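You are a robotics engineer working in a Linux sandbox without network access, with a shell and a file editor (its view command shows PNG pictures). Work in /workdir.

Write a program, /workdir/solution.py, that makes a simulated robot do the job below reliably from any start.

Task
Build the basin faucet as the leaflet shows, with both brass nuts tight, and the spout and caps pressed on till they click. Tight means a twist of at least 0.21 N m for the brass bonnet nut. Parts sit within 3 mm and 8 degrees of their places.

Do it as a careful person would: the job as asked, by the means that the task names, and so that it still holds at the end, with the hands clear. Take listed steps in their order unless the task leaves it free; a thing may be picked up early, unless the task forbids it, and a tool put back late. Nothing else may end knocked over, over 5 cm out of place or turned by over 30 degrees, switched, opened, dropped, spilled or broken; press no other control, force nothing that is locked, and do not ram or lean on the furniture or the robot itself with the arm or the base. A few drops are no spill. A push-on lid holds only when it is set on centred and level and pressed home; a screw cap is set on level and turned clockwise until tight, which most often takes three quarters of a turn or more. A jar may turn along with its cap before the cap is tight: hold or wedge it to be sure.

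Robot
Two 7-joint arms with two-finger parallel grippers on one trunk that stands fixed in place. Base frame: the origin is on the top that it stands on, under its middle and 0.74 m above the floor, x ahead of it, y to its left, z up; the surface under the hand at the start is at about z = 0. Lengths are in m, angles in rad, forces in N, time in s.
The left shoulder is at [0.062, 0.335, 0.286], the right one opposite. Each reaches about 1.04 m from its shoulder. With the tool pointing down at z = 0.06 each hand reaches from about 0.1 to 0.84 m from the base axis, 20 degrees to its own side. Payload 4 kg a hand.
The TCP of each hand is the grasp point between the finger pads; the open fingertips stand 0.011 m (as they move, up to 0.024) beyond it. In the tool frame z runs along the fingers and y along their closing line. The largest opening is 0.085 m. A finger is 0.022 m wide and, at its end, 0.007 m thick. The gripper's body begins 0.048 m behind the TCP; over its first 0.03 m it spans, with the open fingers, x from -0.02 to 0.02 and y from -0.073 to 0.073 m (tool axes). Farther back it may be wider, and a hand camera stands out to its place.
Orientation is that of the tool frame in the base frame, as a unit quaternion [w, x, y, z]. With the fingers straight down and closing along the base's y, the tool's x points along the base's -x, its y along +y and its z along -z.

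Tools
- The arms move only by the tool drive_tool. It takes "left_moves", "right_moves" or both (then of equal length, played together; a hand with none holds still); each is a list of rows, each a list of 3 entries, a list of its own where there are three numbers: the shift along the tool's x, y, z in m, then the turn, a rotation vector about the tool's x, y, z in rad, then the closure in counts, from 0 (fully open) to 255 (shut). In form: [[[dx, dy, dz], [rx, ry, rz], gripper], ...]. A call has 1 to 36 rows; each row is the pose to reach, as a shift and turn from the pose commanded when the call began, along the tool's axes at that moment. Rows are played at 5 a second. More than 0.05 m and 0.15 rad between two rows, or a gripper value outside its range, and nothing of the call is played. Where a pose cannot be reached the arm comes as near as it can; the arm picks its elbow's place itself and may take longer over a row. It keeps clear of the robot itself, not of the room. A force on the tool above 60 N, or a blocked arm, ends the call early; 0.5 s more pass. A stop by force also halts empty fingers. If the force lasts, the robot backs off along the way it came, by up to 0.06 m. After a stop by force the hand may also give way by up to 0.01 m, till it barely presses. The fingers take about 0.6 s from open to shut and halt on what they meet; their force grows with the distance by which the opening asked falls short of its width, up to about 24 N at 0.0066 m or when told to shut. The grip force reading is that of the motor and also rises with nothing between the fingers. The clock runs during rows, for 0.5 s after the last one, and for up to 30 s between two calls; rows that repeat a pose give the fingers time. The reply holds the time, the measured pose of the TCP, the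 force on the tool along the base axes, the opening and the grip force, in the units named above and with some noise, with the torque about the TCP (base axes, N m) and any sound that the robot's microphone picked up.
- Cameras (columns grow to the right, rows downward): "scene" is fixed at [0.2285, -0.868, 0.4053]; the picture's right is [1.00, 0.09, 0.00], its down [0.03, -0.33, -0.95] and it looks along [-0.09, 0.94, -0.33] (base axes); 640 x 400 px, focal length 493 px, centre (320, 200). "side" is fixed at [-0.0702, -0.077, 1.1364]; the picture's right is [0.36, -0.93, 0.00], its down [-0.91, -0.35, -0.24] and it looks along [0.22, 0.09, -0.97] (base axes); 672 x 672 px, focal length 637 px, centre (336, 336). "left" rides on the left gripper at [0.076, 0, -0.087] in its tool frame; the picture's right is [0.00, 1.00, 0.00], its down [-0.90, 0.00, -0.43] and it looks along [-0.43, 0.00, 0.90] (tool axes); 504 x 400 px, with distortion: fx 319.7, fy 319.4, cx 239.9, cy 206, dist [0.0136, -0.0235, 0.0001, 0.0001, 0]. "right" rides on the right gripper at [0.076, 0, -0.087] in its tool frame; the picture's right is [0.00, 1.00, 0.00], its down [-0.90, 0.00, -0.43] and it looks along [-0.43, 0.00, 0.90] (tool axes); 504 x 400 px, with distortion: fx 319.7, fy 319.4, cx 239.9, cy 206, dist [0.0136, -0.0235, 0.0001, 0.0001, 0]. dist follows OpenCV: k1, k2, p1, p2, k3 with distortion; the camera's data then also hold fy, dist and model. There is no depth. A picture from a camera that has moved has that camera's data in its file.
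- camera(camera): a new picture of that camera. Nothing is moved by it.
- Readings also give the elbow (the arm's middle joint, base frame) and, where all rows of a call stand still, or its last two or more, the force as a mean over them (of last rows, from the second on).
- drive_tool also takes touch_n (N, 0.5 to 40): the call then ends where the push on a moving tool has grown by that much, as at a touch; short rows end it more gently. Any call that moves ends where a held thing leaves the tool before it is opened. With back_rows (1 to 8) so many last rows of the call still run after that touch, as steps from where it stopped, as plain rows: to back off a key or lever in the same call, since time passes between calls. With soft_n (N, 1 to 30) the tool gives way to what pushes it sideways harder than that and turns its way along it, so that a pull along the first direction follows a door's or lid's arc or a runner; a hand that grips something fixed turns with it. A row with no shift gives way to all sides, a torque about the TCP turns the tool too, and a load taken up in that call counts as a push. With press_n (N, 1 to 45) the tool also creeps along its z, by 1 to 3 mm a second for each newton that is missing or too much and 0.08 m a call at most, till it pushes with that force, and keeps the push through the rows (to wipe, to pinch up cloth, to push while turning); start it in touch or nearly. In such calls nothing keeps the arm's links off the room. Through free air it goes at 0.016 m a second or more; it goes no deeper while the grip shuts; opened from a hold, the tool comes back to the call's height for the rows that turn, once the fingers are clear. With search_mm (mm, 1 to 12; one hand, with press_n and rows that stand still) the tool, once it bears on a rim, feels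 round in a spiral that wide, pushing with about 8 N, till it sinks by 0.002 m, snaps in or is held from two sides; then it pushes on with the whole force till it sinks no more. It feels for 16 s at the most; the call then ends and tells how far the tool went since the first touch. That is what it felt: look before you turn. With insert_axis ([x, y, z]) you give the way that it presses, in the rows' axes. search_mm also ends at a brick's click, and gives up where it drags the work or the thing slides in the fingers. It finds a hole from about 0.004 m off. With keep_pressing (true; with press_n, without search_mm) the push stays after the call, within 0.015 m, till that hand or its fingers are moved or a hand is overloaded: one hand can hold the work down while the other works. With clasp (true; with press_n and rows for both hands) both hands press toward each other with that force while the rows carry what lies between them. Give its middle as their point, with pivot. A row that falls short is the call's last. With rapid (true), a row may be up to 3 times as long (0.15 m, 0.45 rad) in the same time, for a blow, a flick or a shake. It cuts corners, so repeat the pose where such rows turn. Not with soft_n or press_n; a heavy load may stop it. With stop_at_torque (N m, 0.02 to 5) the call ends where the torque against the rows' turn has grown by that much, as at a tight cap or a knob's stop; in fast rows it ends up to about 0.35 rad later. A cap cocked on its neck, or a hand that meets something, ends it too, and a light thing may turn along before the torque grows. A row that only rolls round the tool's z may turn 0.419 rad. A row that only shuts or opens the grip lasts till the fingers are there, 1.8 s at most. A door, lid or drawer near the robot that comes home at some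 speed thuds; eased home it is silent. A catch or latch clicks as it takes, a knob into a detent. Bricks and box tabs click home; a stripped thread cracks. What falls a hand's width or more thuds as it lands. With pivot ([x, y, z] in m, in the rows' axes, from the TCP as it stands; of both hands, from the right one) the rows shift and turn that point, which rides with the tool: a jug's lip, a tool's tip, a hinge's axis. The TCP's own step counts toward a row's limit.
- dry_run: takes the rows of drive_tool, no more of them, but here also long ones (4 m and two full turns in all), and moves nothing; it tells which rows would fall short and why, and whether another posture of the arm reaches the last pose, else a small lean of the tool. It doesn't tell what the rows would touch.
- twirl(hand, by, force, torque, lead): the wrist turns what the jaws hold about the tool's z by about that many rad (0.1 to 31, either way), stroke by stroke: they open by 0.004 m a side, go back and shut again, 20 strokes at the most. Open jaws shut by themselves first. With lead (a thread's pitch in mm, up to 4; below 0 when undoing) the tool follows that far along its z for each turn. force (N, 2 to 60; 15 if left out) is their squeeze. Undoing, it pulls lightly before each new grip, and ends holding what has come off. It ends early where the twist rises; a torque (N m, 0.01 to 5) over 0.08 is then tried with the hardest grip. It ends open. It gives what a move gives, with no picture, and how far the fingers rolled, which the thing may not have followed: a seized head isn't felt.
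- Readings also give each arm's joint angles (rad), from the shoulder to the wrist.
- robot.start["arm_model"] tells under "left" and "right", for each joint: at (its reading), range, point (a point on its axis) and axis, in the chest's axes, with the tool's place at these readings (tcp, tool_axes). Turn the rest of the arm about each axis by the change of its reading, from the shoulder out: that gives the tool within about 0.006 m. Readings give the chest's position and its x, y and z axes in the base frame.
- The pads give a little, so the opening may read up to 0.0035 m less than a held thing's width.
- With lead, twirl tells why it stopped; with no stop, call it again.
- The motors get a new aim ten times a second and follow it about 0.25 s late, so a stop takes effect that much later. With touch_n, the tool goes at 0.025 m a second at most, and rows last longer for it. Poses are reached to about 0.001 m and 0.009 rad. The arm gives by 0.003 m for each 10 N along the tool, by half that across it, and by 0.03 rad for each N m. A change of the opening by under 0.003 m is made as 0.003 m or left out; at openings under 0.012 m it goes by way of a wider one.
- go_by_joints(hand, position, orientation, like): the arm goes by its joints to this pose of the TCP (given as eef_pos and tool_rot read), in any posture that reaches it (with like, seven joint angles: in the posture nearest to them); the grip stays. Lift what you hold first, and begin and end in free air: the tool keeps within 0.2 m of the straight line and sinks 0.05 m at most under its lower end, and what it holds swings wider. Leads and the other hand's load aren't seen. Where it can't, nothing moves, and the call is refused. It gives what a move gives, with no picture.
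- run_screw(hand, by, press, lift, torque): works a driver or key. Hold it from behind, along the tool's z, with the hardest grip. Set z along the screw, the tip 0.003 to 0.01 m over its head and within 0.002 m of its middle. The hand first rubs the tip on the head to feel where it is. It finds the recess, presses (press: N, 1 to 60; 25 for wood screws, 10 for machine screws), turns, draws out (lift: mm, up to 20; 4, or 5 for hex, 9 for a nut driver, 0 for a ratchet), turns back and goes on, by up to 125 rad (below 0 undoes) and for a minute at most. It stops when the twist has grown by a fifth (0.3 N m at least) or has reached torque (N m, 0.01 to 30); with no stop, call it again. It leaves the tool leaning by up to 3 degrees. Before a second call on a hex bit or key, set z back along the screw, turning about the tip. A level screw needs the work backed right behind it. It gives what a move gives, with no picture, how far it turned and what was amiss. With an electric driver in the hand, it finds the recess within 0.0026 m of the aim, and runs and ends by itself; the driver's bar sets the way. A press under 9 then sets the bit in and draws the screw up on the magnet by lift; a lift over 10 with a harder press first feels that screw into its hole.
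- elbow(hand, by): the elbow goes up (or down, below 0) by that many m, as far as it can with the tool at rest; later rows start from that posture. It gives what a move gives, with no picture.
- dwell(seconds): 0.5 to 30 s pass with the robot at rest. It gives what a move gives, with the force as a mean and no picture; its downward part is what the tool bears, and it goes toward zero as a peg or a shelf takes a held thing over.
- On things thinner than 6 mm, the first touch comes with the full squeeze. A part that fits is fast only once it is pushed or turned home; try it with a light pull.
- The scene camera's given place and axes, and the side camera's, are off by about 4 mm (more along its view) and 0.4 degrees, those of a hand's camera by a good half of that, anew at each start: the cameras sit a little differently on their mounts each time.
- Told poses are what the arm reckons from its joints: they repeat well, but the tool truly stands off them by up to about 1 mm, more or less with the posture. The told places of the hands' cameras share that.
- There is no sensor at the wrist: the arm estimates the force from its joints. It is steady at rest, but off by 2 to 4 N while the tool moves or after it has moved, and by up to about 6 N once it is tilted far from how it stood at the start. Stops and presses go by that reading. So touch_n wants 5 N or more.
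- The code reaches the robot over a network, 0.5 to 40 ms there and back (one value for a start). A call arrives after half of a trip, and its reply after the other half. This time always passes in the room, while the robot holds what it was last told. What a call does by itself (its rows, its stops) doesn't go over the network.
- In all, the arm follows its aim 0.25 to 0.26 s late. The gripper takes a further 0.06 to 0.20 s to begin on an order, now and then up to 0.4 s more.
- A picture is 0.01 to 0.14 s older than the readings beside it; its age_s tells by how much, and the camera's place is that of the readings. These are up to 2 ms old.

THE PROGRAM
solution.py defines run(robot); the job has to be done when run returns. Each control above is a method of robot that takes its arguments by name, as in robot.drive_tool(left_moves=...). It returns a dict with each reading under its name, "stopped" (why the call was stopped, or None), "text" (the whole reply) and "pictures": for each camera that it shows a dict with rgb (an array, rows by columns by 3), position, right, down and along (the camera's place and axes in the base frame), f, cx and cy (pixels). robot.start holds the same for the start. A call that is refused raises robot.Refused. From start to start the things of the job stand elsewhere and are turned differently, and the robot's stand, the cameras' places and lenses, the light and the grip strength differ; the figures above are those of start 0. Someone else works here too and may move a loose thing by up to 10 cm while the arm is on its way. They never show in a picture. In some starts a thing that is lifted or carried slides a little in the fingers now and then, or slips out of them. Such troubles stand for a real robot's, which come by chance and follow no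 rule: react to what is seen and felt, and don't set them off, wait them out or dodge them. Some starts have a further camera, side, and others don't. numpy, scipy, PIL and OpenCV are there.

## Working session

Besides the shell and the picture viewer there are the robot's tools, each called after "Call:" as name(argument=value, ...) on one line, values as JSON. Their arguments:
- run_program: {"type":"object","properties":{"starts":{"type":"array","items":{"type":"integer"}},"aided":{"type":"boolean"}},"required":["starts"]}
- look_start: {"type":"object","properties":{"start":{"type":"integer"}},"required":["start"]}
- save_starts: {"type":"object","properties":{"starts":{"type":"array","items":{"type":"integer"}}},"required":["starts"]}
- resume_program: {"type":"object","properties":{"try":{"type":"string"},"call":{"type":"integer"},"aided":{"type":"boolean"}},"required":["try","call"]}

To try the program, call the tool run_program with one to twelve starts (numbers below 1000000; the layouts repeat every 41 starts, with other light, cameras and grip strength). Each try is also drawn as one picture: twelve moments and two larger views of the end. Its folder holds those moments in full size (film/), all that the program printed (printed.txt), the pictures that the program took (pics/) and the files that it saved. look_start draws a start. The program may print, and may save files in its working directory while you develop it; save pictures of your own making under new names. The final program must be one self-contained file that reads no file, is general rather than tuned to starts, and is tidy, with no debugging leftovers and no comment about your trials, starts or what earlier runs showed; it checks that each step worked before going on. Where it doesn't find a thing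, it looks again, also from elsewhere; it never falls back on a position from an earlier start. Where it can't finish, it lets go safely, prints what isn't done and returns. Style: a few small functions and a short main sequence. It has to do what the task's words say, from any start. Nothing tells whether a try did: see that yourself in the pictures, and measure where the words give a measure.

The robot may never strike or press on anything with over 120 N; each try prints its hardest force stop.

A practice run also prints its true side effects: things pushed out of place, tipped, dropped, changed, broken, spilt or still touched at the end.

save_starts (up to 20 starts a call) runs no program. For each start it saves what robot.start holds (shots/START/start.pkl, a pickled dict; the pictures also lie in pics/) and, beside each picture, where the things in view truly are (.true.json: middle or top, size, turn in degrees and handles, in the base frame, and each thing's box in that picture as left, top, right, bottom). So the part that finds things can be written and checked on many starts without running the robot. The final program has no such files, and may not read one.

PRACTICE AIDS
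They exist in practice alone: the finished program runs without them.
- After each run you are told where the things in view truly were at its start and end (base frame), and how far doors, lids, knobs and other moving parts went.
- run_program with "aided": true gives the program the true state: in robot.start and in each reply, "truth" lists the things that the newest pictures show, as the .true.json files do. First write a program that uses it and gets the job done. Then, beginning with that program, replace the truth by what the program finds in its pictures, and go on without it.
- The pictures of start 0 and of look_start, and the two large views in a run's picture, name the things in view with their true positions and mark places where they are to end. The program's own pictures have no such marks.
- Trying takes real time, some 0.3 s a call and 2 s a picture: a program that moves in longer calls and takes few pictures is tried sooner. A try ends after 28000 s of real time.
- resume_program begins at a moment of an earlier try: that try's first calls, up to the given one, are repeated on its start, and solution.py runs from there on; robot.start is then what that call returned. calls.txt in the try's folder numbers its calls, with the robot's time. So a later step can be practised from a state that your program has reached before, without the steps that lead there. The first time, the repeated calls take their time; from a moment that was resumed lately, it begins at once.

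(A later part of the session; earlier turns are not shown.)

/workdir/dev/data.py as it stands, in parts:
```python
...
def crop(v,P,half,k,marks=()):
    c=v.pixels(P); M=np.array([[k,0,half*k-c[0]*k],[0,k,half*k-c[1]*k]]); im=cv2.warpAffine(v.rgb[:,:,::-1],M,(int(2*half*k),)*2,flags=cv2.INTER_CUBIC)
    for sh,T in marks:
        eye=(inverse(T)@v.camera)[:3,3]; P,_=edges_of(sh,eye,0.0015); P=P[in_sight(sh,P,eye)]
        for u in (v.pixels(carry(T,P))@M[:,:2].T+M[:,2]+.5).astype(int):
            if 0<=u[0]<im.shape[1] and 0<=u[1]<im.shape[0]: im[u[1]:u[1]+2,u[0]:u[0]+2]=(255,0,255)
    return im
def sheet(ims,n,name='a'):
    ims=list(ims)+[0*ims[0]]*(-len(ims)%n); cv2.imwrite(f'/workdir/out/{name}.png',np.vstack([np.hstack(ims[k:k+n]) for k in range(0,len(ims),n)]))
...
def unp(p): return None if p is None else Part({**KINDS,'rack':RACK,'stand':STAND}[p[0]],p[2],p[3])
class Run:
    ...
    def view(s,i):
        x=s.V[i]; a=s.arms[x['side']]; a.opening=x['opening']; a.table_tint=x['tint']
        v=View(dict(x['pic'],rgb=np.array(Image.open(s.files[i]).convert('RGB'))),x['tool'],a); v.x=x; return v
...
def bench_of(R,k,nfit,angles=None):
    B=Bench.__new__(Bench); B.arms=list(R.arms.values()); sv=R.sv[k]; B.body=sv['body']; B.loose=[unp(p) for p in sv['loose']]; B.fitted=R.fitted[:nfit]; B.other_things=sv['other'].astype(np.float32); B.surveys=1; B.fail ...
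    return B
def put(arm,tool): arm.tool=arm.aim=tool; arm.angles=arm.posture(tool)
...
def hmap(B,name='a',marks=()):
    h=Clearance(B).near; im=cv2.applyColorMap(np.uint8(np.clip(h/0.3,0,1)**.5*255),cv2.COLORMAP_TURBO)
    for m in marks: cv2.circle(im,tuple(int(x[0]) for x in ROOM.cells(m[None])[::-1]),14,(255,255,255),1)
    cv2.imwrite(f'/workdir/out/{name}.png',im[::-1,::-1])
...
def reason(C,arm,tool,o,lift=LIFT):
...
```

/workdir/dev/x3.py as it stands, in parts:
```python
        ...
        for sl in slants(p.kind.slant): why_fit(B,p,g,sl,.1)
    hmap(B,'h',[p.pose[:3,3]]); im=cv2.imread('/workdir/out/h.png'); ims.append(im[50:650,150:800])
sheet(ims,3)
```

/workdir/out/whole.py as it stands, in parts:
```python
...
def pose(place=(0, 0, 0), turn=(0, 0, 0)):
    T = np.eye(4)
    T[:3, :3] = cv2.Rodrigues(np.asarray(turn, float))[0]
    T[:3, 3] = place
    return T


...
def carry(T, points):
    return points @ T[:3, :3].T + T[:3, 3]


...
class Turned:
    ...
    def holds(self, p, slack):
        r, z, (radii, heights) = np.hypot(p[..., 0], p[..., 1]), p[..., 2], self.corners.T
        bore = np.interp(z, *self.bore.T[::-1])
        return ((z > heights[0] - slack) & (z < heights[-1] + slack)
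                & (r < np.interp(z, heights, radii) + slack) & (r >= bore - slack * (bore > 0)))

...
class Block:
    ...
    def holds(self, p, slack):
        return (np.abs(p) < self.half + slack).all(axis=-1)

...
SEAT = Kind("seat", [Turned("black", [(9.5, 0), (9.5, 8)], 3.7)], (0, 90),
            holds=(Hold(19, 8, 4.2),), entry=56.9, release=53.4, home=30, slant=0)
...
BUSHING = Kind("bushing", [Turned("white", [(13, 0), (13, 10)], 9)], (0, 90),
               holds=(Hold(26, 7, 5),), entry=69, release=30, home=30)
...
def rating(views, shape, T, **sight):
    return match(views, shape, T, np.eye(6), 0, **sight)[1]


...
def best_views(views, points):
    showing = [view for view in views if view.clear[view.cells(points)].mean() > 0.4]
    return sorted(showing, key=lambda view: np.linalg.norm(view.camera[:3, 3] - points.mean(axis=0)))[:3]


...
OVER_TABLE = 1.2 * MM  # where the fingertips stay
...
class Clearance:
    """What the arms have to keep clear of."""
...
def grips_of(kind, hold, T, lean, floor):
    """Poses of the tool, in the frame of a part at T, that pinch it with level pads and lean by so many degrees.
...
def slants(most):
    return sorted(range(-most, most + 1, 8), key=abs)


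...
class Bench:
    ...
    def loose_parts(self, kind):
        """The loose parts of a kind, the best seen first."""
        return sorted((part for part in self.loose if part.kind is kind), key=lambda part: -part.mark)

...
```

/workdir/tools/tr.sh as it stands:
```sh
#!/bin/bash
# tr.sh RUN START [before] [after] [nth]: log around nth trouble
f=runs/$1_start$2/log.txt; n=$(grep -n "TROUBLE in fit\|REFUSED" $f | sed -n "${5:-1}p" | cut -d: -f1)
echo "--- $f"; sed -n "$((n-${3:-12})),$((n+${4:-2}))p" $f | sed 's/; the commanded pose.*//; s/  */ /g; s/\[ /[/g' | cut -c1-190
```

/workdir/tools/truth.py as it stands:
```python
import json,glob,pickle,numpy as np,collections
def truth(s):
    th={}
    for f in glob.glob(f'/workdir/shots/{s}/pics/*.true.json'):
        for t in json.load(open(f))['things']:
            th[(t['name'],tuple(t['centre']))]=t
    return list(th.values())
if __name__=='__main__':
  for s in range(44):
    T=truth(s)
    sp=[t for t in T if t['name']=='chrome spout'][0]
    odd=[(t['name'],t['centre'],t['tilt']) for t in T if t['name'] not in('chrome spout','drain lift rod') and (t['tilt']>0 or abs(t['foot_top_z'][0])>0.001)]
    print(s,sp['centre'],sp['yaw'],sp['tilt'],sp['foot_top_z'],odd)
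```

```bash
cd /workdir && sed -n '/=== 5 nut/,/=== 6/p' runs/023_start128/log.txt | grep -v "^      [a-mo-z]" | awk '!/  \. / || /touch_n|search|twirl/' | grep -v "mark 0.[012]" | cut -c1-220 | sed 's/; the commanded.*//; s/stopped in row.*changed by as much as was asked/touch/; s/  */ /g; s/\[ /[/g' | head -130 | cut -c1-150
```

```text
 515 1009.4 fit =========== 5 nut (0, 80)
 515 1009.4 take 
 515 1009.4 choose_way= nut [540.57 359.71 0. ] tilt 0 left slant 0 goal [305.1 -70.85 50.24] cpu 0.1
 527 1029.6 sighted nut [541.01 360.13 -0.39] tilt 0 mark 0.65
 527 1029.6 sighted nut [540.95 360.06 0. ] tilt 0 mark 0.64
 527 1029.6 sighted nut [540.65 359.62 18. ] tilt 180 mark 0.69
 527 1029.6 review= v100 v101 [541.01 360.13 -0.39] true-est [-1.01 -0.13 0.39] yaw 146.0/0 tilt 180/0 cpu 2.7
 527 1029.6 grasp 
 529 1035.5 . drive l 8 [0. 0. 35.] {'touch_n': 8} -> [540.9 360.2 25.4] F [0.6 0.3 1.4] o 44.0 
 533 1038.5 feel_load= v102 [-0.01 -0.06 22.86] [0.12 0.26] true-est [-0.91 -0.09 -2.64] yaw 146.0/0 tilt 180/0 cpu 0.3
 534 1040.3 set_on 
 534 1040.3 line_up 
 541 1052.8 as_seen= v103 v104 [0.19 -0.01 -0.1 ] 0.08 cpu 0.2
 544 1055.6 feel_load= v105 [-0.01 -0.06 22.86] [0.12 0.26] true-est [-0.33 0.93 -2.24] yaw 70.0/-75 tilt 180/0 cpu 0.3
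 544 1055.6 slip_in 
 546 1060.7 . drive l 18 [-0.21 -0.25 51.5 ] {'touch_n': 6} -> [305.5 -70.7 85.3] F [0.9 2.4 1.1] o 32.8 STOP: touch
 547 1069.2 . drive l 1 [0. 0. 0.] {'search_mm': 3, 'press_n': 9} -> [303.8 -69.6 85.3] F [1.7 2.2 0.1] o 32.8 STOP: stopped in row 1 (left hand): it 
 548 1070.3 . drive l 5 [-0.28 0.12 12.29] {'touch_n': 6} -> [303.8 -69.8 85.2] F [0.8 1.9 -0.1] o 32.8 STOP: touch
 549 1072.9 line_up 
 556 1083.0 as_seen= v106 v107 [-0.01 -0.02 -0.24] 0.05 cpu 0.2
 559 1085.8 feel_load= v108 [-0.01 -0.06 22.86] [0.12 0.26] true-est [-0.13 0.58 -3.24] yaw 70.0/-75 tilt 179/0 cpu 0.3
 559 1085.8 slip_in 
 561 1090.9 . drive l 18 [-0.2 -0.26 51.5 ] {'touch_n': 6} -> [305.2 -71.2 85.3] F [1. 2.2 0.6] o 32.8 STOP: touch
 562 1099.7 . drive l 1 [0. -0. -0.] {'search_mm': 3, 'press_n': 9} -> [304.1 -68.9 85.4] F [2.3 0.6 -0.7] o 32.8 STOP: stopped in row 1 (left hand): 
 563 1100.8 . drive l 5 [-0.4 0.06 12.54] {'touch_n': 6} -> [304.1 -69.1 85.3] F [2.3 0.4 -1.1] o 32.8 STOP: touch
 564 1103.4 line_up 
 571 1113.5 as_seen= v109 v110 [-0.06 -0.16 0.19] 0.02 cpu 0.2
 574 1116.3 feel_load= v111 [-0.01 -0.06 22.86] [0.12 0.26] true-est [-0.05 0.59 -2.34] yaw 69.0/-75 tilt 179/0 cpu 0.3
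 574 1116.3 slip_in 
 576 1121.4 . drive l 18 [-0.23 -0.27 51.5 ] {'touch_n': 6} -> [305.4 -71.4 85.4] F [0.5 2.4 -0.2] o 32.8 STOP: touch
 577 1130.2 . drive l 1 [0. 0. 0.] {'search_mm': 3, 'press_n': 9} -> [304. -69.2 85.4] F [2.8 2.2 1. ] o 32.8 STOP: stopped in row 1 (left hand): it s
 578 1131.3 . drive l 5 [-0.32 0.1 12.11] {'touch_n': 6} -> [304. -69.5 85.3] F [2.6 1.4 0.4] o 32.8 STOP: touch
 579 1133.9 line_up 
 586 1144.1 as_seen= v112 v113 [-0.04 -0.08 0.3 ] 0.03 cpu 0.2
 589 1146.8 feel_load= v114 [-0.01 -0.06 22.86] [0.12 0.26] true-est [-0.64 0.81 -2.74] yaw 69.0/-75 tilt 179/0 cpu 0.3
 589 1146.8 slip_in 
 596 1156.8 . drive l 18 [-0.19 -0.24 51.5 ] {'touch_n': 6} -> [305.7 -71.7 85.2] F [-0.2 1.5 0.8] o 32.8 STOP: touch
 597 1165.2 . drive l 1 [0. 0. 0.] {'search_mm': 3, 'press_n': 9} -> [303.5 -70.1 85.2] F [1.6 0. 0.1] o 32.8 STOP: stopped in row 1 (left hand): it s
 598 1166.3 . drive l 4 [-0.26 0.17 11.8 ] {'touch_n': 6} -> [303.5 -70.5 85.2] F [1.2 0.2 -0.1] o 32.8 STOP: touch
 599 1168.8 TROUBLE in set_on the nut doesn't go on
 599 1168.8 TROUBLE in fit the nut doesn't go on
 599 1168.8 free_hands 
 599 1168.8 put_away 
 602 1170.7 feel_load= v115 [-0.01 -0.06 22.86] [0.12 0.26] true-est [0.03 0.06 -2.94] yaw 69.0/-76 tilt 179/2 cpu 0.3
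 602 1170.7 set_down 
 606 1176.8 feel_load= v116 [-0.01 -0.06 22.86] [0.12 0.26] true-est [-0.88 0. -2.54] yaw 84.0/-60 tilt 179/0 cpu 0.3
 607 1178.5 . drive l 4 [-0. 0. 15.] {'touch_n': 8} -> [439.8 39.8 34.1] F [1.2 2.4 -0.8] o 32.8 
 608 1180.2 . drive l 6 [-0. 0. 10.5] {'touch_n': 5} -> [440.2 39.9 25.7] F [1.6 3.4 3. ] o 32.8 
 608 1180.2 let_go 
 612 1184.6 survey 
 672 1254.5 standing_rod= [449.75 161.39 5.02] 0.23 true-est [-0.7 1.19 0.49] yaw -81.0/99 tilt 2/1 cpu 0.1
 672 1254.5 survey= body [305.16 9.12 0.2 ] yaw 180.0 
 nut [440.45 39.65 0. ] 0.75 true-est [-0.45 0.35 -0. ] yaw 84.0/0 tilt 180/0
 672 1254.5 fit =========== 5 nut (0, 80)
 672 1254.5 take 
 672 1254.5 choose_way= nut [440.45 39.65 0. ] tilt 0 right slant 0 goal [305.1 -70.85 50.24] cpu 0.3
 681 1298.5 sighted nut [440.02 40.2 -0.08] tilt 0 mark 0.57
 681 1298.5 sighted nut [439.84 40.27 0. ] tilt 0 mark 0.56
 681 1298.5 sighted nut [439.71 39.9 18. ] tilt 180 mark 0.65
 681 1298.5 review= v131 v132 [439.71 39.9 18. ] true-est [0.29 0.1 -0. ] yaw 84.0/0 tilt 180/180 cpu 3.3
 681 1298.5 choose_way= nut [439.71 39.9 18. ] tilt 180 right slant 180 goal [460. 0. 330.] THEN left slant 0 goal [305.1 -70.85 50.24] cpu 14.1
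 688 1325.7 sighted nut [439.55 39.53 18.3 ] tilt 180 mark 0.65
 688 1325.7 sighted nut [439.42 39.79 0. ] tilt 0 mark 0.56
 688 1325.7 sighted nut [439.51 39.56 18. ] tilt 180 mark 0.66
 688 1325.7 review= v133 v134 [439.55 39.53 18.3 ] true-est [0.45 0.47 -0.3 ] yaw 84.0/0 tilt 180/180 cpu 3.3
 688 1325.7 grasp 
 690 1332.3 . drive r 8 [-0. 0. 35.] {'touch_n': 8} -> [439.8 39.6 24.6] F [0.8 0.4 1.9] o 44.0 
 694 1335.5 feel_load= v135 [-0.26 0. 6.3 ] [-0. -0.] true-est [0.45 0.47 -0.3 ] yaw 84.0/0 tilt 180/180 cpu 0.3
 695 1337.3 hand_over 
 699 1348.0 feel_load= v136 [-0.26 0. 6.3 ] [-0. -0.] true-est [-0.46 0.7 0.45] yaw 179.0/-180 tilt 89/90 cpu 0.3
 705 1358.9 grasp 
 707 1362.1 . drive l 7 [0. 0. 35.] {'touch_n': 8} -> [461. 27.4 329.9] F [2. 4.8 -0.5] o 44.4 
 711 1369.7 feel_load= v138 [-0.77 -0.29 25.96] [0.3 0.17] true-est [-0.6 -1.55 -0.65] yaw 180.0/-179 tilt 90/89 cpu 0.3
 711 1369.7 let_go 
 717 1382.5 set_on 
 717 1382.5 line_up 
 724 1398.5 as_seen= v139 v140 [0.25 0.15 -0.13] 0.04 cpu 0.3
 727 1401.3 feel_load= v141 [-0.54 -0.25 24.21] [-1.02 0.09] true-est [-1.21 3.97 -5.09] yaw 89.0/-179 tilt 2/1 cpu 0.3
 727 1401.3 slip_in 
 734 1411.0 . drive l 18 [0.83 -0.1 51.49] {'touch_n': 6} -> [305.5 -71.7 89.4] F [0.6 0.7 0.6] o 32.0 STOP: touch
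 735 1415.7 . drive l 1 [0. 0. 0.] {'search_mm': 3, 'press_n': 9} -> [306.2 -74.8 79.3] F [1.3 1.3 1.5] o 32.0 STOP: stopped in row 1 (left hand): it 
 736 1416.8 . drive l 2 [0.04 0. 4.99] {'touch_n': 6} -> [306.2 -74.8 79.3] F [1. 1.3 1.5] o 32.0 STOP: touch
 737 1419.5 line_up 
 744 1429.6 as_seen= v142 v143 [-0.08 -0.19 -0.15] 0.09 cpu 0.2
 747 1432.4 feel_load= v144 [0.11 -0.19 24.14] [-4.1 -0.18] true-est [-0.93 3.93 -5.15] yaw 88.0/180 tilt 1/3 cpu 0.3
 747 1432.4 slip_in 
 749 1437.2 . drive l 18 [3.57 0.12 51.38] {'touch_n': 6} -> [305.3 -73.6 89.3] F [0.5 1.3 0.5] o 32.0 STOP: touch
 750 1441.4 . drive l 1 [0. 0. 0.] {'search_mm': 3, 'press_n': 9} -> [306.2 -75.9 78.9] F [1.5 1.6 -0.7] o 32.0 STOP: stopped in row 1 (left hand): it
 751 1442.6 . drive l 2 [0.28 0.03 4.69] {'touch_n': 6} -> [306.3 -75.9 78.9] F [1.3 1.8 -1.1] o 32.0 STOP: touch
 752 1445.3 line_up 
 759 1455.4 as_seen= v145 v146 [0.06 0.18 -0.29] 0.09 cpu 0.2
 762 1458.2 feel_load= v147 [0.61 -0.15 24.03] [-6.81 -0.09] true-est [-1.27 4.15 -3.88] yaw 88.0/-180 tilt 1/3 cpu 0.3
 762 1458.2 slip_in 
 764 1463.1 . drive l 18 [6.1 0.06 51.14] {'touch_n': 6} -> [305.4 -72.9 88.4] F [0.6 2.1 -0.3] o 32.0 STOP: touch
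 765 1467.4 . drive l 1 [-0. 0. 0.] {'search_mm': 3, 'press_n': 9} -> [306.6 -76.3 78.4] F [1.9 2.4 -0.7] o 32.0 STOP: stopped in row 1 (left hand): i
 766 1468.5 . drive l 2 [0.49 -0. 4.46] {'touch_n': 6} -> [306.6 -76.3 78.4] F [1.6 2.7 -1. ] o 32.0 STOP: touch
 767 1471.2 line_up 
 774 1481.3 as_seen= v148 v149 [-0.03 -0.2 -0.44] 0.08 cpu 0.2
 777 1484.0 feel_load= v150 [0.91 -0.19 23.96] [-8.82 0.06] true-est [-0.98 4.36 -3.59] yaw 88.0/-180 tilt 1/2 cpu 0.3
 777 1484.0 slip_in 
 784 1493.7 . drive l 18 [7.82 -0.13 50.9 ] {'touch_n': 6} -> [305.1 -74.1 87.9] F [0.5 1.3 1.1] o 32.0 STOP: touch
 785 1496.8 . drive l 1 [-0. 0. 0.] {'search_mm': 3, 'press_n': 9} -> [306.6 -76.7 78.1] F [1.2 2.1 1.1] o 31.6 STOP: stopped in row 1 (left hand): it
 786 1497.9 . drive l 2 [0.65 0.01 4.41] {'touch_n': 6} -> [306.6 -76.7 78.1] F [1. 2.3 0.7] o 31.6 STOP: touch
 787 1500.7 TROUBLE in set_on the nut doesn't go on
 787 1500.7 TROUBLE in fit the nut doesn't go on
 787 1500.7 free_hands 
 787 1500.7 put_away 
 790 1502.5 feel_load= v151 [1.24 -0.17 23.81] [-10.74 0.19] true-est [-0.94 3.93 -3.56] yaw 88.0/-180 tilt 0/2 cpu 0.2
 790 1502.5 set_down 
 794 1508.5 feel_load= v152 [1.24 -0.17 23.81] [-10.74 0.19] true-est [-2.65 3.73 -3.54] yaw 105.0/-163 tilt 0/3 cpu 0.3
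 795 1509.9 . drive l 3 [2.09 0. 14.85] {'touch_n': 8} -> [441.1 37.9 35.1] F [1.2 1.2 -0.4] o 31.6 
 796 1511.9 . drive l 6 [1.46 0. 10.4 ] {'touch_n': 5} -> [441. 37.8 27.8] F [-0.2 0. 0.7] o 31.6 STOP: touch
 796 1511.9 let_go 
 800 1516.3 survey 
 859 1584.0 standing_rod= [450.79 161.92 5.07] 0.38 true-est [-0.74 1.11 0.47] yaw -81.0/99 tilt 2/2 cpu 0.1
 859 1584.0 survey= body [305.16 9.12 0.2 ] yaw 180.0 
 nut [437.85 42.5 0. ] 0.93 true-est [0.15 1.5 -0. ] yaw 105.0/0 tilt 0/0
 859 1584.0 fit =========== 5 nut (0, 80)
 859 1584.0 take 
 859 1584.0 choose_way= nut [437.85 42.5 0. ] tilt 0 right slant 0 goal [305.1 -70.85 50.24] cpu 0.2
 868 1627.6 sighted nut [437.65 42.96 1.07] tilt 0 mark 0.79
 868 1627.6 sighted nut [437.47 43.18 0. ] tilt 0 mark 0.79
 868 1627.6 sighted nut [437.58 43.06 18. ] tilt 180 mark 0.71
 868 1627.6 review= v167 v168 [437.65 42.96 1.07] true-est [0.35 1.04 -1.07] yaw 105.0/0 tilt 0/0 cpu 3.1
 868 1627.6 grasp 
 870 1634.0 . drive r 8 [0. 0. 35.] {'touch_n': 8} -> [438.1 43.1 26.9] F [-0.1 1.2 1.8] o 44.0 
 874 1637.6 feel_load= v169 [-0.49 0.03 26.51] [0.32 -0.21] true-est [0.39 0.91 -0.49] yaw 105.0/0 tilt 0/0 cpu 0.3
 875 1639.3 set_on 
 875 1639.3 line_up 
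 882 1650.3 as_seen= v170 v171 [-0.3 0.29 -0.41] -0.04 cpu 0.2
```

```bash
cd /workdir && tools/tr.sh 023 132 14 0 1 | cut -c1-150; cd dev; cat > x8.py <<'E'
from data import *
R=Run('023_start132'); B=bench_of(R,1,1); 
for a in B.arms: put(a,a.rest)
p=B.loose_parts(SEAT)[0]; C=Clearance(B,p)
for arm in B.arms: print(arm.side,dict(collections.Counter(reason(C,arm,p.pose@g_,SEAT.holds[0].wide_open) for lean in slants(48) for g_ in grips_of(p.kind,SEAT.holds[0],p.pose,lean,OVER_TABLE))))
hmap(B,'h',[p.pose[:3,3]]); im=cv2.imread('/workdir/out/h.png')[200:600,250:650]
vs=best_views([R.view(i) for i in range(22)],p.pose[None,:3,3])
R2=Run('023_start126'); i=[k for k,x in enumerate(R2.V) if x['call']==714][0]; v=R2.view(i); l=unp(v.x['load'])
R3=Run('023_start128')
sheet([im,crop(vs[0],p.pose[:3,3],100,2),crop(v,carry(v.tool,.02*Z),80,2.5,[(BUSHING.shape,v.tool@l.pose)])]+[crop(R3.view(i),np.array(P),50,4) for i,P in ((100,(.541,.36,.01)),(101,(.541,.36,.01)),(94,(.357,.218,.01)))],3)
print(rating([v],BUSHING.shape,v.tool@l.pose,held=True))
E
python x8.py
```

```text
--- runs/023_start132/log.txt
 handle [197.44 -253.52 0. ] 0.35 true-est [1.56 -0.48 0. ] yaw 92.0/1 tilt 0/0
 handle [300.56 -364.28 0. ] 0.47 true-est [1.44 0.28 0. ] yaw -78.0/12 tilt 0/0
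 red cap [327.22 -293.25 0. ] 0.76 true-est [-0.22 -0.75 0.5 ] yaw -47.0/0 tilt 0/0
 blue cap [207.46 6.13 0. ] 0.53 true-est [0.54 -0.13 0.5 ] yaw -12.0/0 tilt 0/0
 rod [426. 320.86 5.06] 0.25 true-est [-0.09 -0.99 0.47] yaw -91.0/89 tilt 2/2 cpu 91.6
 88 162.4 fit =========== 0 seat (0, -80)
 88 162.4 choose_way= seat [108.61 175.66 0. ] tilt 0 right slant 0 goal [304.86 140.24 53.45] cpu 0.3
 88 162.4 take 
 88 162.4 choose_way= seat [108.61 175.66 0. ] tilt 0 right slant 0 goal [304.86 140.24 53.45] cpu 0.2
 89 195.5 . go_by l -> [548.9 66.9 516.7] F [-1.4 1. -1.2] o 85.1 miss 1.2 dq 0.05
 90 197.8 . go_by l -> [496.2 262.5 924.9] F [-1.8 2.5 0.7] o 85.1 miss 1.4 dq 0.03
 91 199.3 . drive l 1 [-0.57 -0.18 1.28] -> [499.1 262.3 923.4] F [-2.5 2.6 1.2] o 85.1 
 92 200.0 . drive l 1 [0.54 0.05 -1.79] -> [497.3 262.7 924.1] F [-1.5 3.2 0. ] o 85.1 
 92 200.0 TROUBLE in take the right arm has no free way
 92 200.0 TROUBLE in fit the right arm has no free way
left {'ikg': 263, 'handg': 27, 'ok': 19, 'iku': 1, 'iks': 2}
right {'ok': 99, 'cols': 23, 'ikg': 32, 'colg': 23, 'links': 6, 'handg': 86, 'linkg': 34, 'colu': 1, 'hands': 1, 'iks': 7}
[0.285 0.095 0.   ]
```

View /workdir/out/a.png

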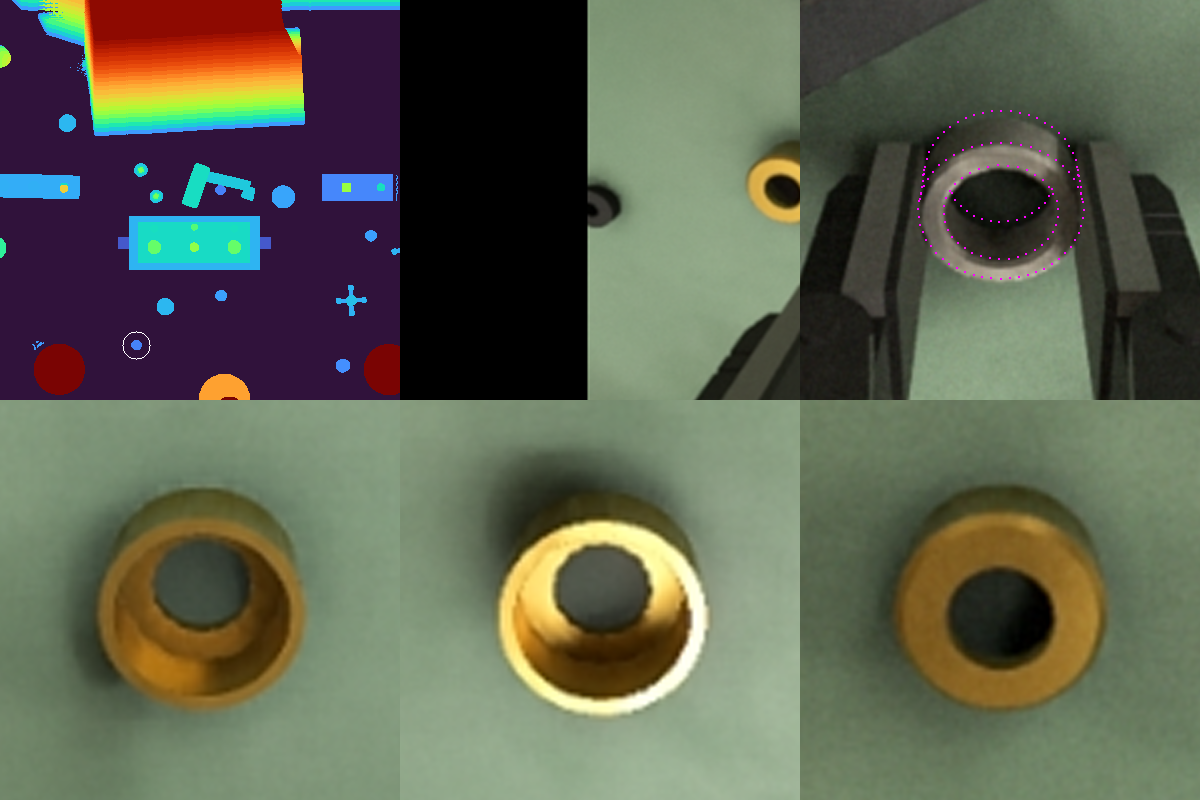

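```bash
cd /workdir; wc -l src/*.py; cat src/a_geometry.py src/b_things.py
```

```text
  206 src/a_geometry.py
  149 src/b_things.py
  154 src/c_arm.py
  225 src/d_vision.py
  161 src/e_finding.py
  239 src/f_planning.py
  111 src/g_bench.py
  324 src/h_job.py
 1569 total
"""Builds the basin faucet as its leaflet shows.

The hand cameras find the faucet body and its parts by matching solid models to edges and
colours. Each part is looked at before the grasp, in the fingers, and in its place.
"""
import contextlib
import copy
import functools
import itertools
from dataclasses import dataclass, replace

import cv2
import numpy as np
from scipy.optimize import linear_sum_assignment
from scipy.spatial.transform import Rotation

MM = 0.001
X, Y, Z = np.eye(3)


class Trouble(Exception):
    """A step did not work."""


class Slipped(Trouble):
    """A part has left the fingers."""


# ---------------------------------------------------------------- poses (4 x 4 matrices)

def pose(place=(0, 0, 0), turn=(0, 0, 0)):
    T = np.eye(4)
    T[:3, :3] = cv2.Rodrigues(np.asarray(turn, float))[0]
    T[:3, 3] = place
    return T


def poses(places, turns):
    T = np.tile(np.eye(4), (len(places), 1, 1))
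    T[:, :3, :3], T[:, :3, 3] = Rotation.from_rotvec(turns).as_matrix(), places
    return T


def pose_of_axes(place, *axes):
    T = pose(place)
    T[:3, :3] = Rotation.from_matrix(np.column_stack(axes)).as_matrix()
    return T


def inverse(T):
    return np.linalg.inv(T)


def carry(T, points):
    return points @ T[:3, :3].T + T[:3, 3]


def shifted(T, by):
    return pose(by) @ T


def nudged(T, change, about=None):
    """T shifted by change[:3] and turned by change[3:] about a point or its own origin, in outer axes."""
    about = T[:3, 3] if about is None else about
    return pose(about + change[:3], change[3:]) @ shifted(T, -about)


def turn_of(T):
    return Rotation.from_matrix(T[:3, :3]).as_rotvec()


def unit(v):
    return v / np.maximum(np.linalg.norm(v, axis=-1, keepdims=True), 1e-12)


def bearing(v):
    return np.arctan2(v[1], v[0])


def angle_between(a, b):
    return np.arccos(np.clip(unit(a) @ unit(b), -1, 1))


def tilt_of(T):
    """Degrees between the z axis of a pose and the upright."""
    return np.degrees(angle_between(T[:3, 2], Z))


def wrapped(angle, period=2 * np.pi):
    return (angle + period / 2) % period - period / 2


def apart(a, b):
    """Level distance between two poses."""
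    return np.linalg.norm(a[:2, 3] - b[:2, 3])


def alike(a, b, distance, angle):
    return np.linalg.norm((a - b)[:3, 3]) < distance and np.linalg.norm(turn_of(inverse(a) @ b)) < angle


# ---------------------------------------------------------------- solid models (given in mm)

def line_points(a, b, step):
    n = int(np.clip(np.linalg.norm(b - a) / step, 1, 40))
    return a + (b - a) * ((np.arange(n) + 0.5) / n)[:, None], np.tile(unit(b - a), (n, 1))


def ring_points(radius, height, step):
    a = np.linspace(0, 2 * np.pi, int(np.clip(2 * np.pi * radius / step, 8, 64)), endpoint=False)
    return (np.column_stack([radius * np.cos(a), radius * np.sin(a), np.full_like(a, height)]),
            np.column_stack([-np.sin(a), np.cos(a), 0 * a]))


class Turned:
    """A solid of revolution with (radius, height) corners from its foot up, and a bore with a radius or corners."""

    def __init__(self, paint, corners, bore=0.0, place=(0, 0, 0), turn=(0, 0, 0)):
        self.paint, self.corners = paint, np.array(corners) * MM
        self.bore = np.array(bore if np.ndim(bore) else [(bore, corners[0][1]), (bore, corners[-1][1])]) * MM
        self.frame = pose(np.array(place) * MM, turn)

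    def holds(self, p, slack):
        r, z, (radii, heights) = np.hypot(p[..., 0], p[..., 1]), p[..., 2], self.corners.T
        bore = np.interp(z, *self.bore.T[::-1])
        return ((z > heights[0] - slack) & (z < heights[-1] + slack)
                & (r < np.interp(z, heights, radii) + slack) & (r >= bore - slack * (bore > 0)))

    def edges(self, eye, step):
        lines = [ring_points(r, z, step) for r, z in (*self.corners, *self.bore) if r]
        for (r0, z0), (r1, z1) in zip(self.corners, self.corners[1:]):
            grazing = (r0 + (eye[2] - z0) * (r1 - r0) / (z1 - z0)) / (np.hypot(*eye[:2]) + 1e-9)
            if abs(grazing) < 1 and z1 - z0 > step:
                for a in bearing(eye) + np.array([-1, 1]) * np.arccos(grazing):
                    out = np.array([np.cos(a), np.sin(a), 0])
                    lines.append(line_points(r0 * out + z0 * Z, r1 * out + z1 * Z, step))
        return lines

    def skin(self, step):
        path = np.vstack([self.bore[0], self.corners, self.bore[-1]])
        for a, b in zip(path, path[1:]):
            for (r, z), (dr, dz) in zip(*line_points(a, b, step)):
                points, ways = ring_points(r, z, step)
                yield points, np.cross(ways, Z) * dz - Z * dr


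class Block:
    """A box of the given length and width, between two heights."""

    def __init__(self, paint, length, width, foot, top, place=(0, 0)):
        self.paint = paint
        self.half = np.array([length, width, top - foot]) * MM / 2
        self.frame = pose(np.array([*place, (foot + top) / 2]) * MM)
        self.vertices = np.array(list(itertools.product((-1, 1), repeat=3))) * self.half

    def holds(self, p, slack):
        return (np.abs(p) < self.half + slack).all(axis=-1)

    def edges(self, eye, step):
        return [line_points(a, b, step) for a, b in itertools.combinations(self.vertices, 2) if (a != b).sum() == 1]

    def skin(self, step):
        grids = [line_points(np.array([-h]), np.array([h]), step)[0][:, 0] for h in self.half]
        for k, sign in itertools.product(range(3), (-1, 1)):
            face = np.meshgrid(*grids[:k], sign * self.half[k], *grids[k + 1:])
            yield np.stack(face, axis=-1).reshape(-1, 3), np.tile(sign * np.eye(3)[k], (face[0].size, 1))


def placed(shape, T):
    solids = [copy.copy(s) for s in shape]
    for s in solids:
        s.frame = T @ s.frame
    return solids


def inside(shape, points, slack=0.0):
    return np.any([s.holds(carry(inverse(s.frame), points), slack) for s in shape], axis=0)


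def in_sight(shape, points, eye):
    along = np.geomspace(0.7 * MM, 0.12, 26)[:, None, None]
    return ~inside(shape, points + along * unit(eye - points), -0.15 * MM).any(axis=0)


def edges_of(shape, eye, step):
    """Points on the edges of a shape as seen from eye, and the edges' directions there."""
    lines = [(carry(s.frame, points), ways @ s.frame[:3, :3].T)
             for s in shape for points, ways in s.edges(carry(inverse(s.frame), eye), step)]
    return map(np.vstack, zip(*lines))


def hull_of(shape):
    """Points on the edges of a shape, which span it."""
    return next(edges_of(shape, 9 * Z, 2 * MM))


def middle_of(shape):
    points = hull_of(shape)
    return (points.min(axis=0) + points.max(axis=0)) / 2


def skin_of(shape, step):
    """Points all over a shape, with their normals and paints."""
    patches = [(carry(s.frame, points), normals @ s.frame[:3, :3].T, [s.paint] * len(points))
               for s in shape for points, normals in s.skin(step)]
    return map(np.concatenate, zip(*patches))


# ---------------------------------------------------------------- the things (in mm)

HOT, COLD, POST, TUBE = (0, -80), (0, 80), (0, 0), (-40, 0)  # on the body, whose x points to the front
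DOTS = [Turned(paint, [(6.95, 30.5), (6.95, 30.6)], 0, (-37, y, 0)) for paint, y in (("red", -80), ("blue", 80))]
VALVES = [Turned("brass", [(12.7, 30), (12.7, 56.5)], 10.5, (*spot, 0)) for spot in (HOT, COLD)]
BODY = [Block("black", 106.5, 259.2, 0, 17.55, (-8.5, 0)), Block("chrome", 80.4, 222.1, 17.55, 29.15, (-9.45, 0)),
        *(Block("chrome", 22.55, 21.7, 0, 2.9, (-7.8, y)) for y in (-140.5, 140.5)),
        Turned("brass", [(8.3, 30), (8.3, 67.9)]), Turned("chrome", [(6, 30), (6, 52)], 4.4, (*TUBE, 0)),
        *VALVES, *DOTS]
SIDEWAYS = [(0, np.pi / 2, 0), (0, -np.pi / 2, 0), (np.pi / 2, 0, 0), (-np.pi / 2, 0, 0)]
ROUND, SQUARE, DIAGONAL = range(0, 360, 15), range(0, 360, 90), range(45, 360, 90)


@dataclass(frozen=True)
class Hold:
    """How the pads pinch a part about a point on the axis of one of its solids."""
    width: float
    height: float  # of that point along the axis
    depth: float  # of the fingertips past that point
    spins: range = ROUND  # degrees about the axis
    squeeze: float = 4.5  # by which the fingers are told to shut past the width
    solid: int = 0

    def pinch(self, kind, T):
        """The pose of the pinched point, with z along the axis, on a part at T."""
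        return T @ kind.shape[self.solid].frame @ pose(self.height * MM * Z)

    @property
    def wide_open(self):
        return (self.width + 11) * MM


@dataclass(eq=False)
class Kind:
    """A kind of thing: how it looks and rests, how it is held, and how it goes onto the body."""
    name: str
    shape: list
    tilts: tuple = (0,)  # degrees at which it can rest, first as it is laid out
    yaws: range = range(1)  # degrees at which it looks different when it stands
    holds: tuple = ()  # the first is for fitting it
    entry: float = 0  # height of its foot where it begins to go in,
    release: float = 0  # where it is let go,
    home: float = 0  # and where it ends
    slant: int = 24  # most degrees between its axis and the fingers as it goes in


def cartridge(paint):
    shape = [Turned(paint, [(9.6, 0), (9.6, 18)]), Turned("brass", [(12.3, 18), (12.3, 21.5)]),
             Turned(paint, [(7.8, 21.5), (7.8, 32)]), Block("brass", 7.9, 7.9, 32, 54),
             Turned("brass", [(2.9, 54), (2.9, 62)])]
    return Kind(paint + " cartridge", shape, (0, 103), holds=(Hold(7.9, 44, 8, SQUARE, 8), Hold(19.2, 3, 6)),
                entry=56, release=38, home=38, slant=8)


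def cap(paint):
    shape = [Turned("chrome", [(10.45, 0), (10.45, 9.8)]), Turned(paint, [(10.45, 9.8), (8.6, 13)])]
    return Kind(paint + " cap", shape, (0, 90, 180), holds=(Hold(20.9, 9, 7),), entry=100, release=92, home=92)


CARTRIDGES, CAPS = [cartridge("red"), cartridge("blue")], [cap("red"), cap("blue")]
SEAT = Kind("seat", [Turned("black", [(9.5, 0), (9.5, 8)], 3.7)], (0, 90),
            holds=(Hold(19, 8, 4.2),), entry=56.9, release=53.4, home=30, slant=0)
NUT = Kind("nut", [Turned("brass", [(16.45, 0), (16.45, 16.4), (15, 18)], 8.4)], (0, 90, 180),
           holds=(Hold(32.9, 13, 10),), entry=100, release=50, home=46)
COVER = Kind("cover", [Turned("chrome", [(22.8, 0), (22.8, 9.1), (20.9, 12.3), (20.9, 33.3), (13.85, 42)], 8.75)],
             (0, 94.5, 180), holds=(Hold(41.8, 29, 14), Hold(45.6, 5, 10)), entry=100, release=30, home=30)
BUSHING = Kind("bushing", [Turned("white", [(13, 0), (13, 10)], 9)], (0, 90),
               holds=(Hold(26, 7, 5),), entry=69, release=30, home=30)
COLLAR = Kind("collar", [Turned("chrome", [(22, 0), (22, 9), (16.1, 14)], 9.1)], (0, 180),
              holds=(Hold(44, 7, 5),), entry=69, release=30, home=30)
SPOUT = Kind("spout", [Turned("chrome", [(15, 0), (14.9, 80), (12.4, 84)]),
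                       Turned("chrome", [(9, 13), (9, 101)], 0, (0, 0, 64.8), (0, 1.471, 0)),
                       Turned("chrome", [(11.35, 49.9), (11.35, 60.8), (9, 60.9), (9, 73)], 0, (104.2, 0, 0))],
             (90, -90), holds=(Hold(30, 64, 10, range(1), 8), Hold(30, 34, 10, ROUND, 8), Hold(18, 34, 6, ROUND, 8, 1)),
             entry=69, release=48, home=44, slant=16)
HANDLE = Kind("handle", [Turned("chrome", [(9.9, 0), (9.9, 20)], 5),
                         *(Turned(paint, corners, 0, (0, 0, 12), turn) for turn in SIDEWAYS for paint, corners in (
                             ("chrome", [(3.1, 9.9), (3.1, 20)]),
                             ("white", [(3.6, 20), (5.2, 22), (5.2, 27.5), (3.6, 29.5)])))],
              (0, 180), ROUND[:6], (Hold(30.5, 12, 9, DIAGONAL), Hold(59, 14, 8, SQUARE)),
              entry=100, release=72, home=72, slant=16)
KNOB = Kind("knob", [Turned("chrome", [(4, 96.4), (7.05, 99.6), (7.05, 110.7), (4.85, 113)])])
ROD = Kind("rod", [Turned("chrome", [(2.45, 0), (2.45, 96.4)]), *KNOB.shape], (87.5,),
           holds=(Hold(14.1, 105, 8, ROUND, 8), Hold(4.9, 70, 4, ROUND, 8)), entry=52.5, release=30, home=30, slant=48)
RACK = Kind("rack", [Block("brass", 181, 44, 0, 16, (60, 0)), Turned("brass", [(7.5, 16), (7.5, 29.5)]),
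                     *(Turned("black", [(10.5, 16), (10.5, 16.3)], 0, (x, 0, 0)) for x in (60, 120))],
            yaws=range(0, 360, 10))
STAND = Kind("stand", [Block("brass", 140, 51, 0, 8.7), Block("brass", 16, 16, 8.7, 71, (-21, 0)),
                       Turned("brass", [(7.2, 8.7), (7.2, 30.6)], 0, (48, 0, 0))], yaws=ROUND)
IN_RACK = pose(5 * MM * Z)  # where the rod stands
CLICKING = (SPOUT, *CAPS)
STEPS = [*((kind, valve) for kinds in ([SEAT] * 2, CARTRIDGES, [NUT] * 2, [COVER] * 2)
           for kind, valve in zip(kinds, (HOT, COLD))),
         (BUSHING, POST), (COLLAR, POST), (SPOUT, POST), (HANDLE, HOT), (HANDLE, COLD),
         *zip(CAPS, (HOT, COLD)), (ROD, TUBE)]


@dataclass(eq=False)
class Part:
    kind: Kind
    pose: np.ndarray
    mark: float = 0  # how well it fits the pictures
    fast: bool = True  # False while it still has to be screwed or pressed home

    @property
    def solids(self):
        return placed(self.kind.shape, self.pose)


def grounded(kind, T):
    """T raised or lowered till the thing touches the table."""
    return shifted(T, -hull_of(placed(kind.shape, T))[:, 2].min() * Z)


def settled(kind, T):
    """The pose in which a thing comes to rest that is let go at T."""
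    tipping = min(np.abs(kind.tilts) - tilt_of(T), key=abs)
    turn = np.radians(tipping) * unit(np.cross(Z, T[:3, 2]))
    return grounded(kind, nudged(T, np.array([0, 0, 0, *turn]), middle_of(placed(kind.shape, T))))


POLE = [Turned("", [(50, 0), (50, 150)]), Turned("", [(25, 150), (25, 1200)], 0, (-20, -10, 0))]
FULL_OPENING = 0.0852
HAND = [Block("", 42, 90, -80, -48), Turned("", [(46, -290), (46, -80)]), Block("", 40, 40, -107, -67, (76, 0)),
        Block("", 50, 100, -165, -115, (55, 0)), Block("", 25, 40, -105, -70, (-58, 0))]


def fingertip(opening):
    """How far the fingertips stand beyond the TCP."""
    return np.interp(opening / MM, [11.2, 25.2, 45.2, 65.2, 85.2], [24.45, 24.05, 21.95, 17.8, 11]) * MM


def fingers(opening):
    w, tip = opening / MM / 2, fingertip(opening) / MM
    return [Block("", length, outer - inner, foot, top, (0, side * (inner + outer) / 2))
            for side in (-1, 1) for length, inner, outer, foot, top in (
                (22, w, w + 7, tip - 37.5, tip), (15, w + 7, w + 10, tip - 45, tip - 8),
                (15, w + 10, w + 14, tip - 45, tip - 24), (27, w + 2, w + 28, tip - 70, tip - 43),
                (27, w + 10, 58 + w / 2.8, -66, tip - 58))]


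def pad_marks(opening):
    """The light face and the far edge of each pad, which a hand's camera always sees."""
    w, tip = opening / MM / 2, fingertip(opening) / MM
    return [mark for side in (-1, 1) for mark in (
        Block("chrome", 0.01, 5.06, tip - 37.9, tip - 4.1, (10.95, side * (w + 4.02))),
        Block("black", 0.01, 0.01, tip - 34, tip - 6, (-11, side * w)))]
```

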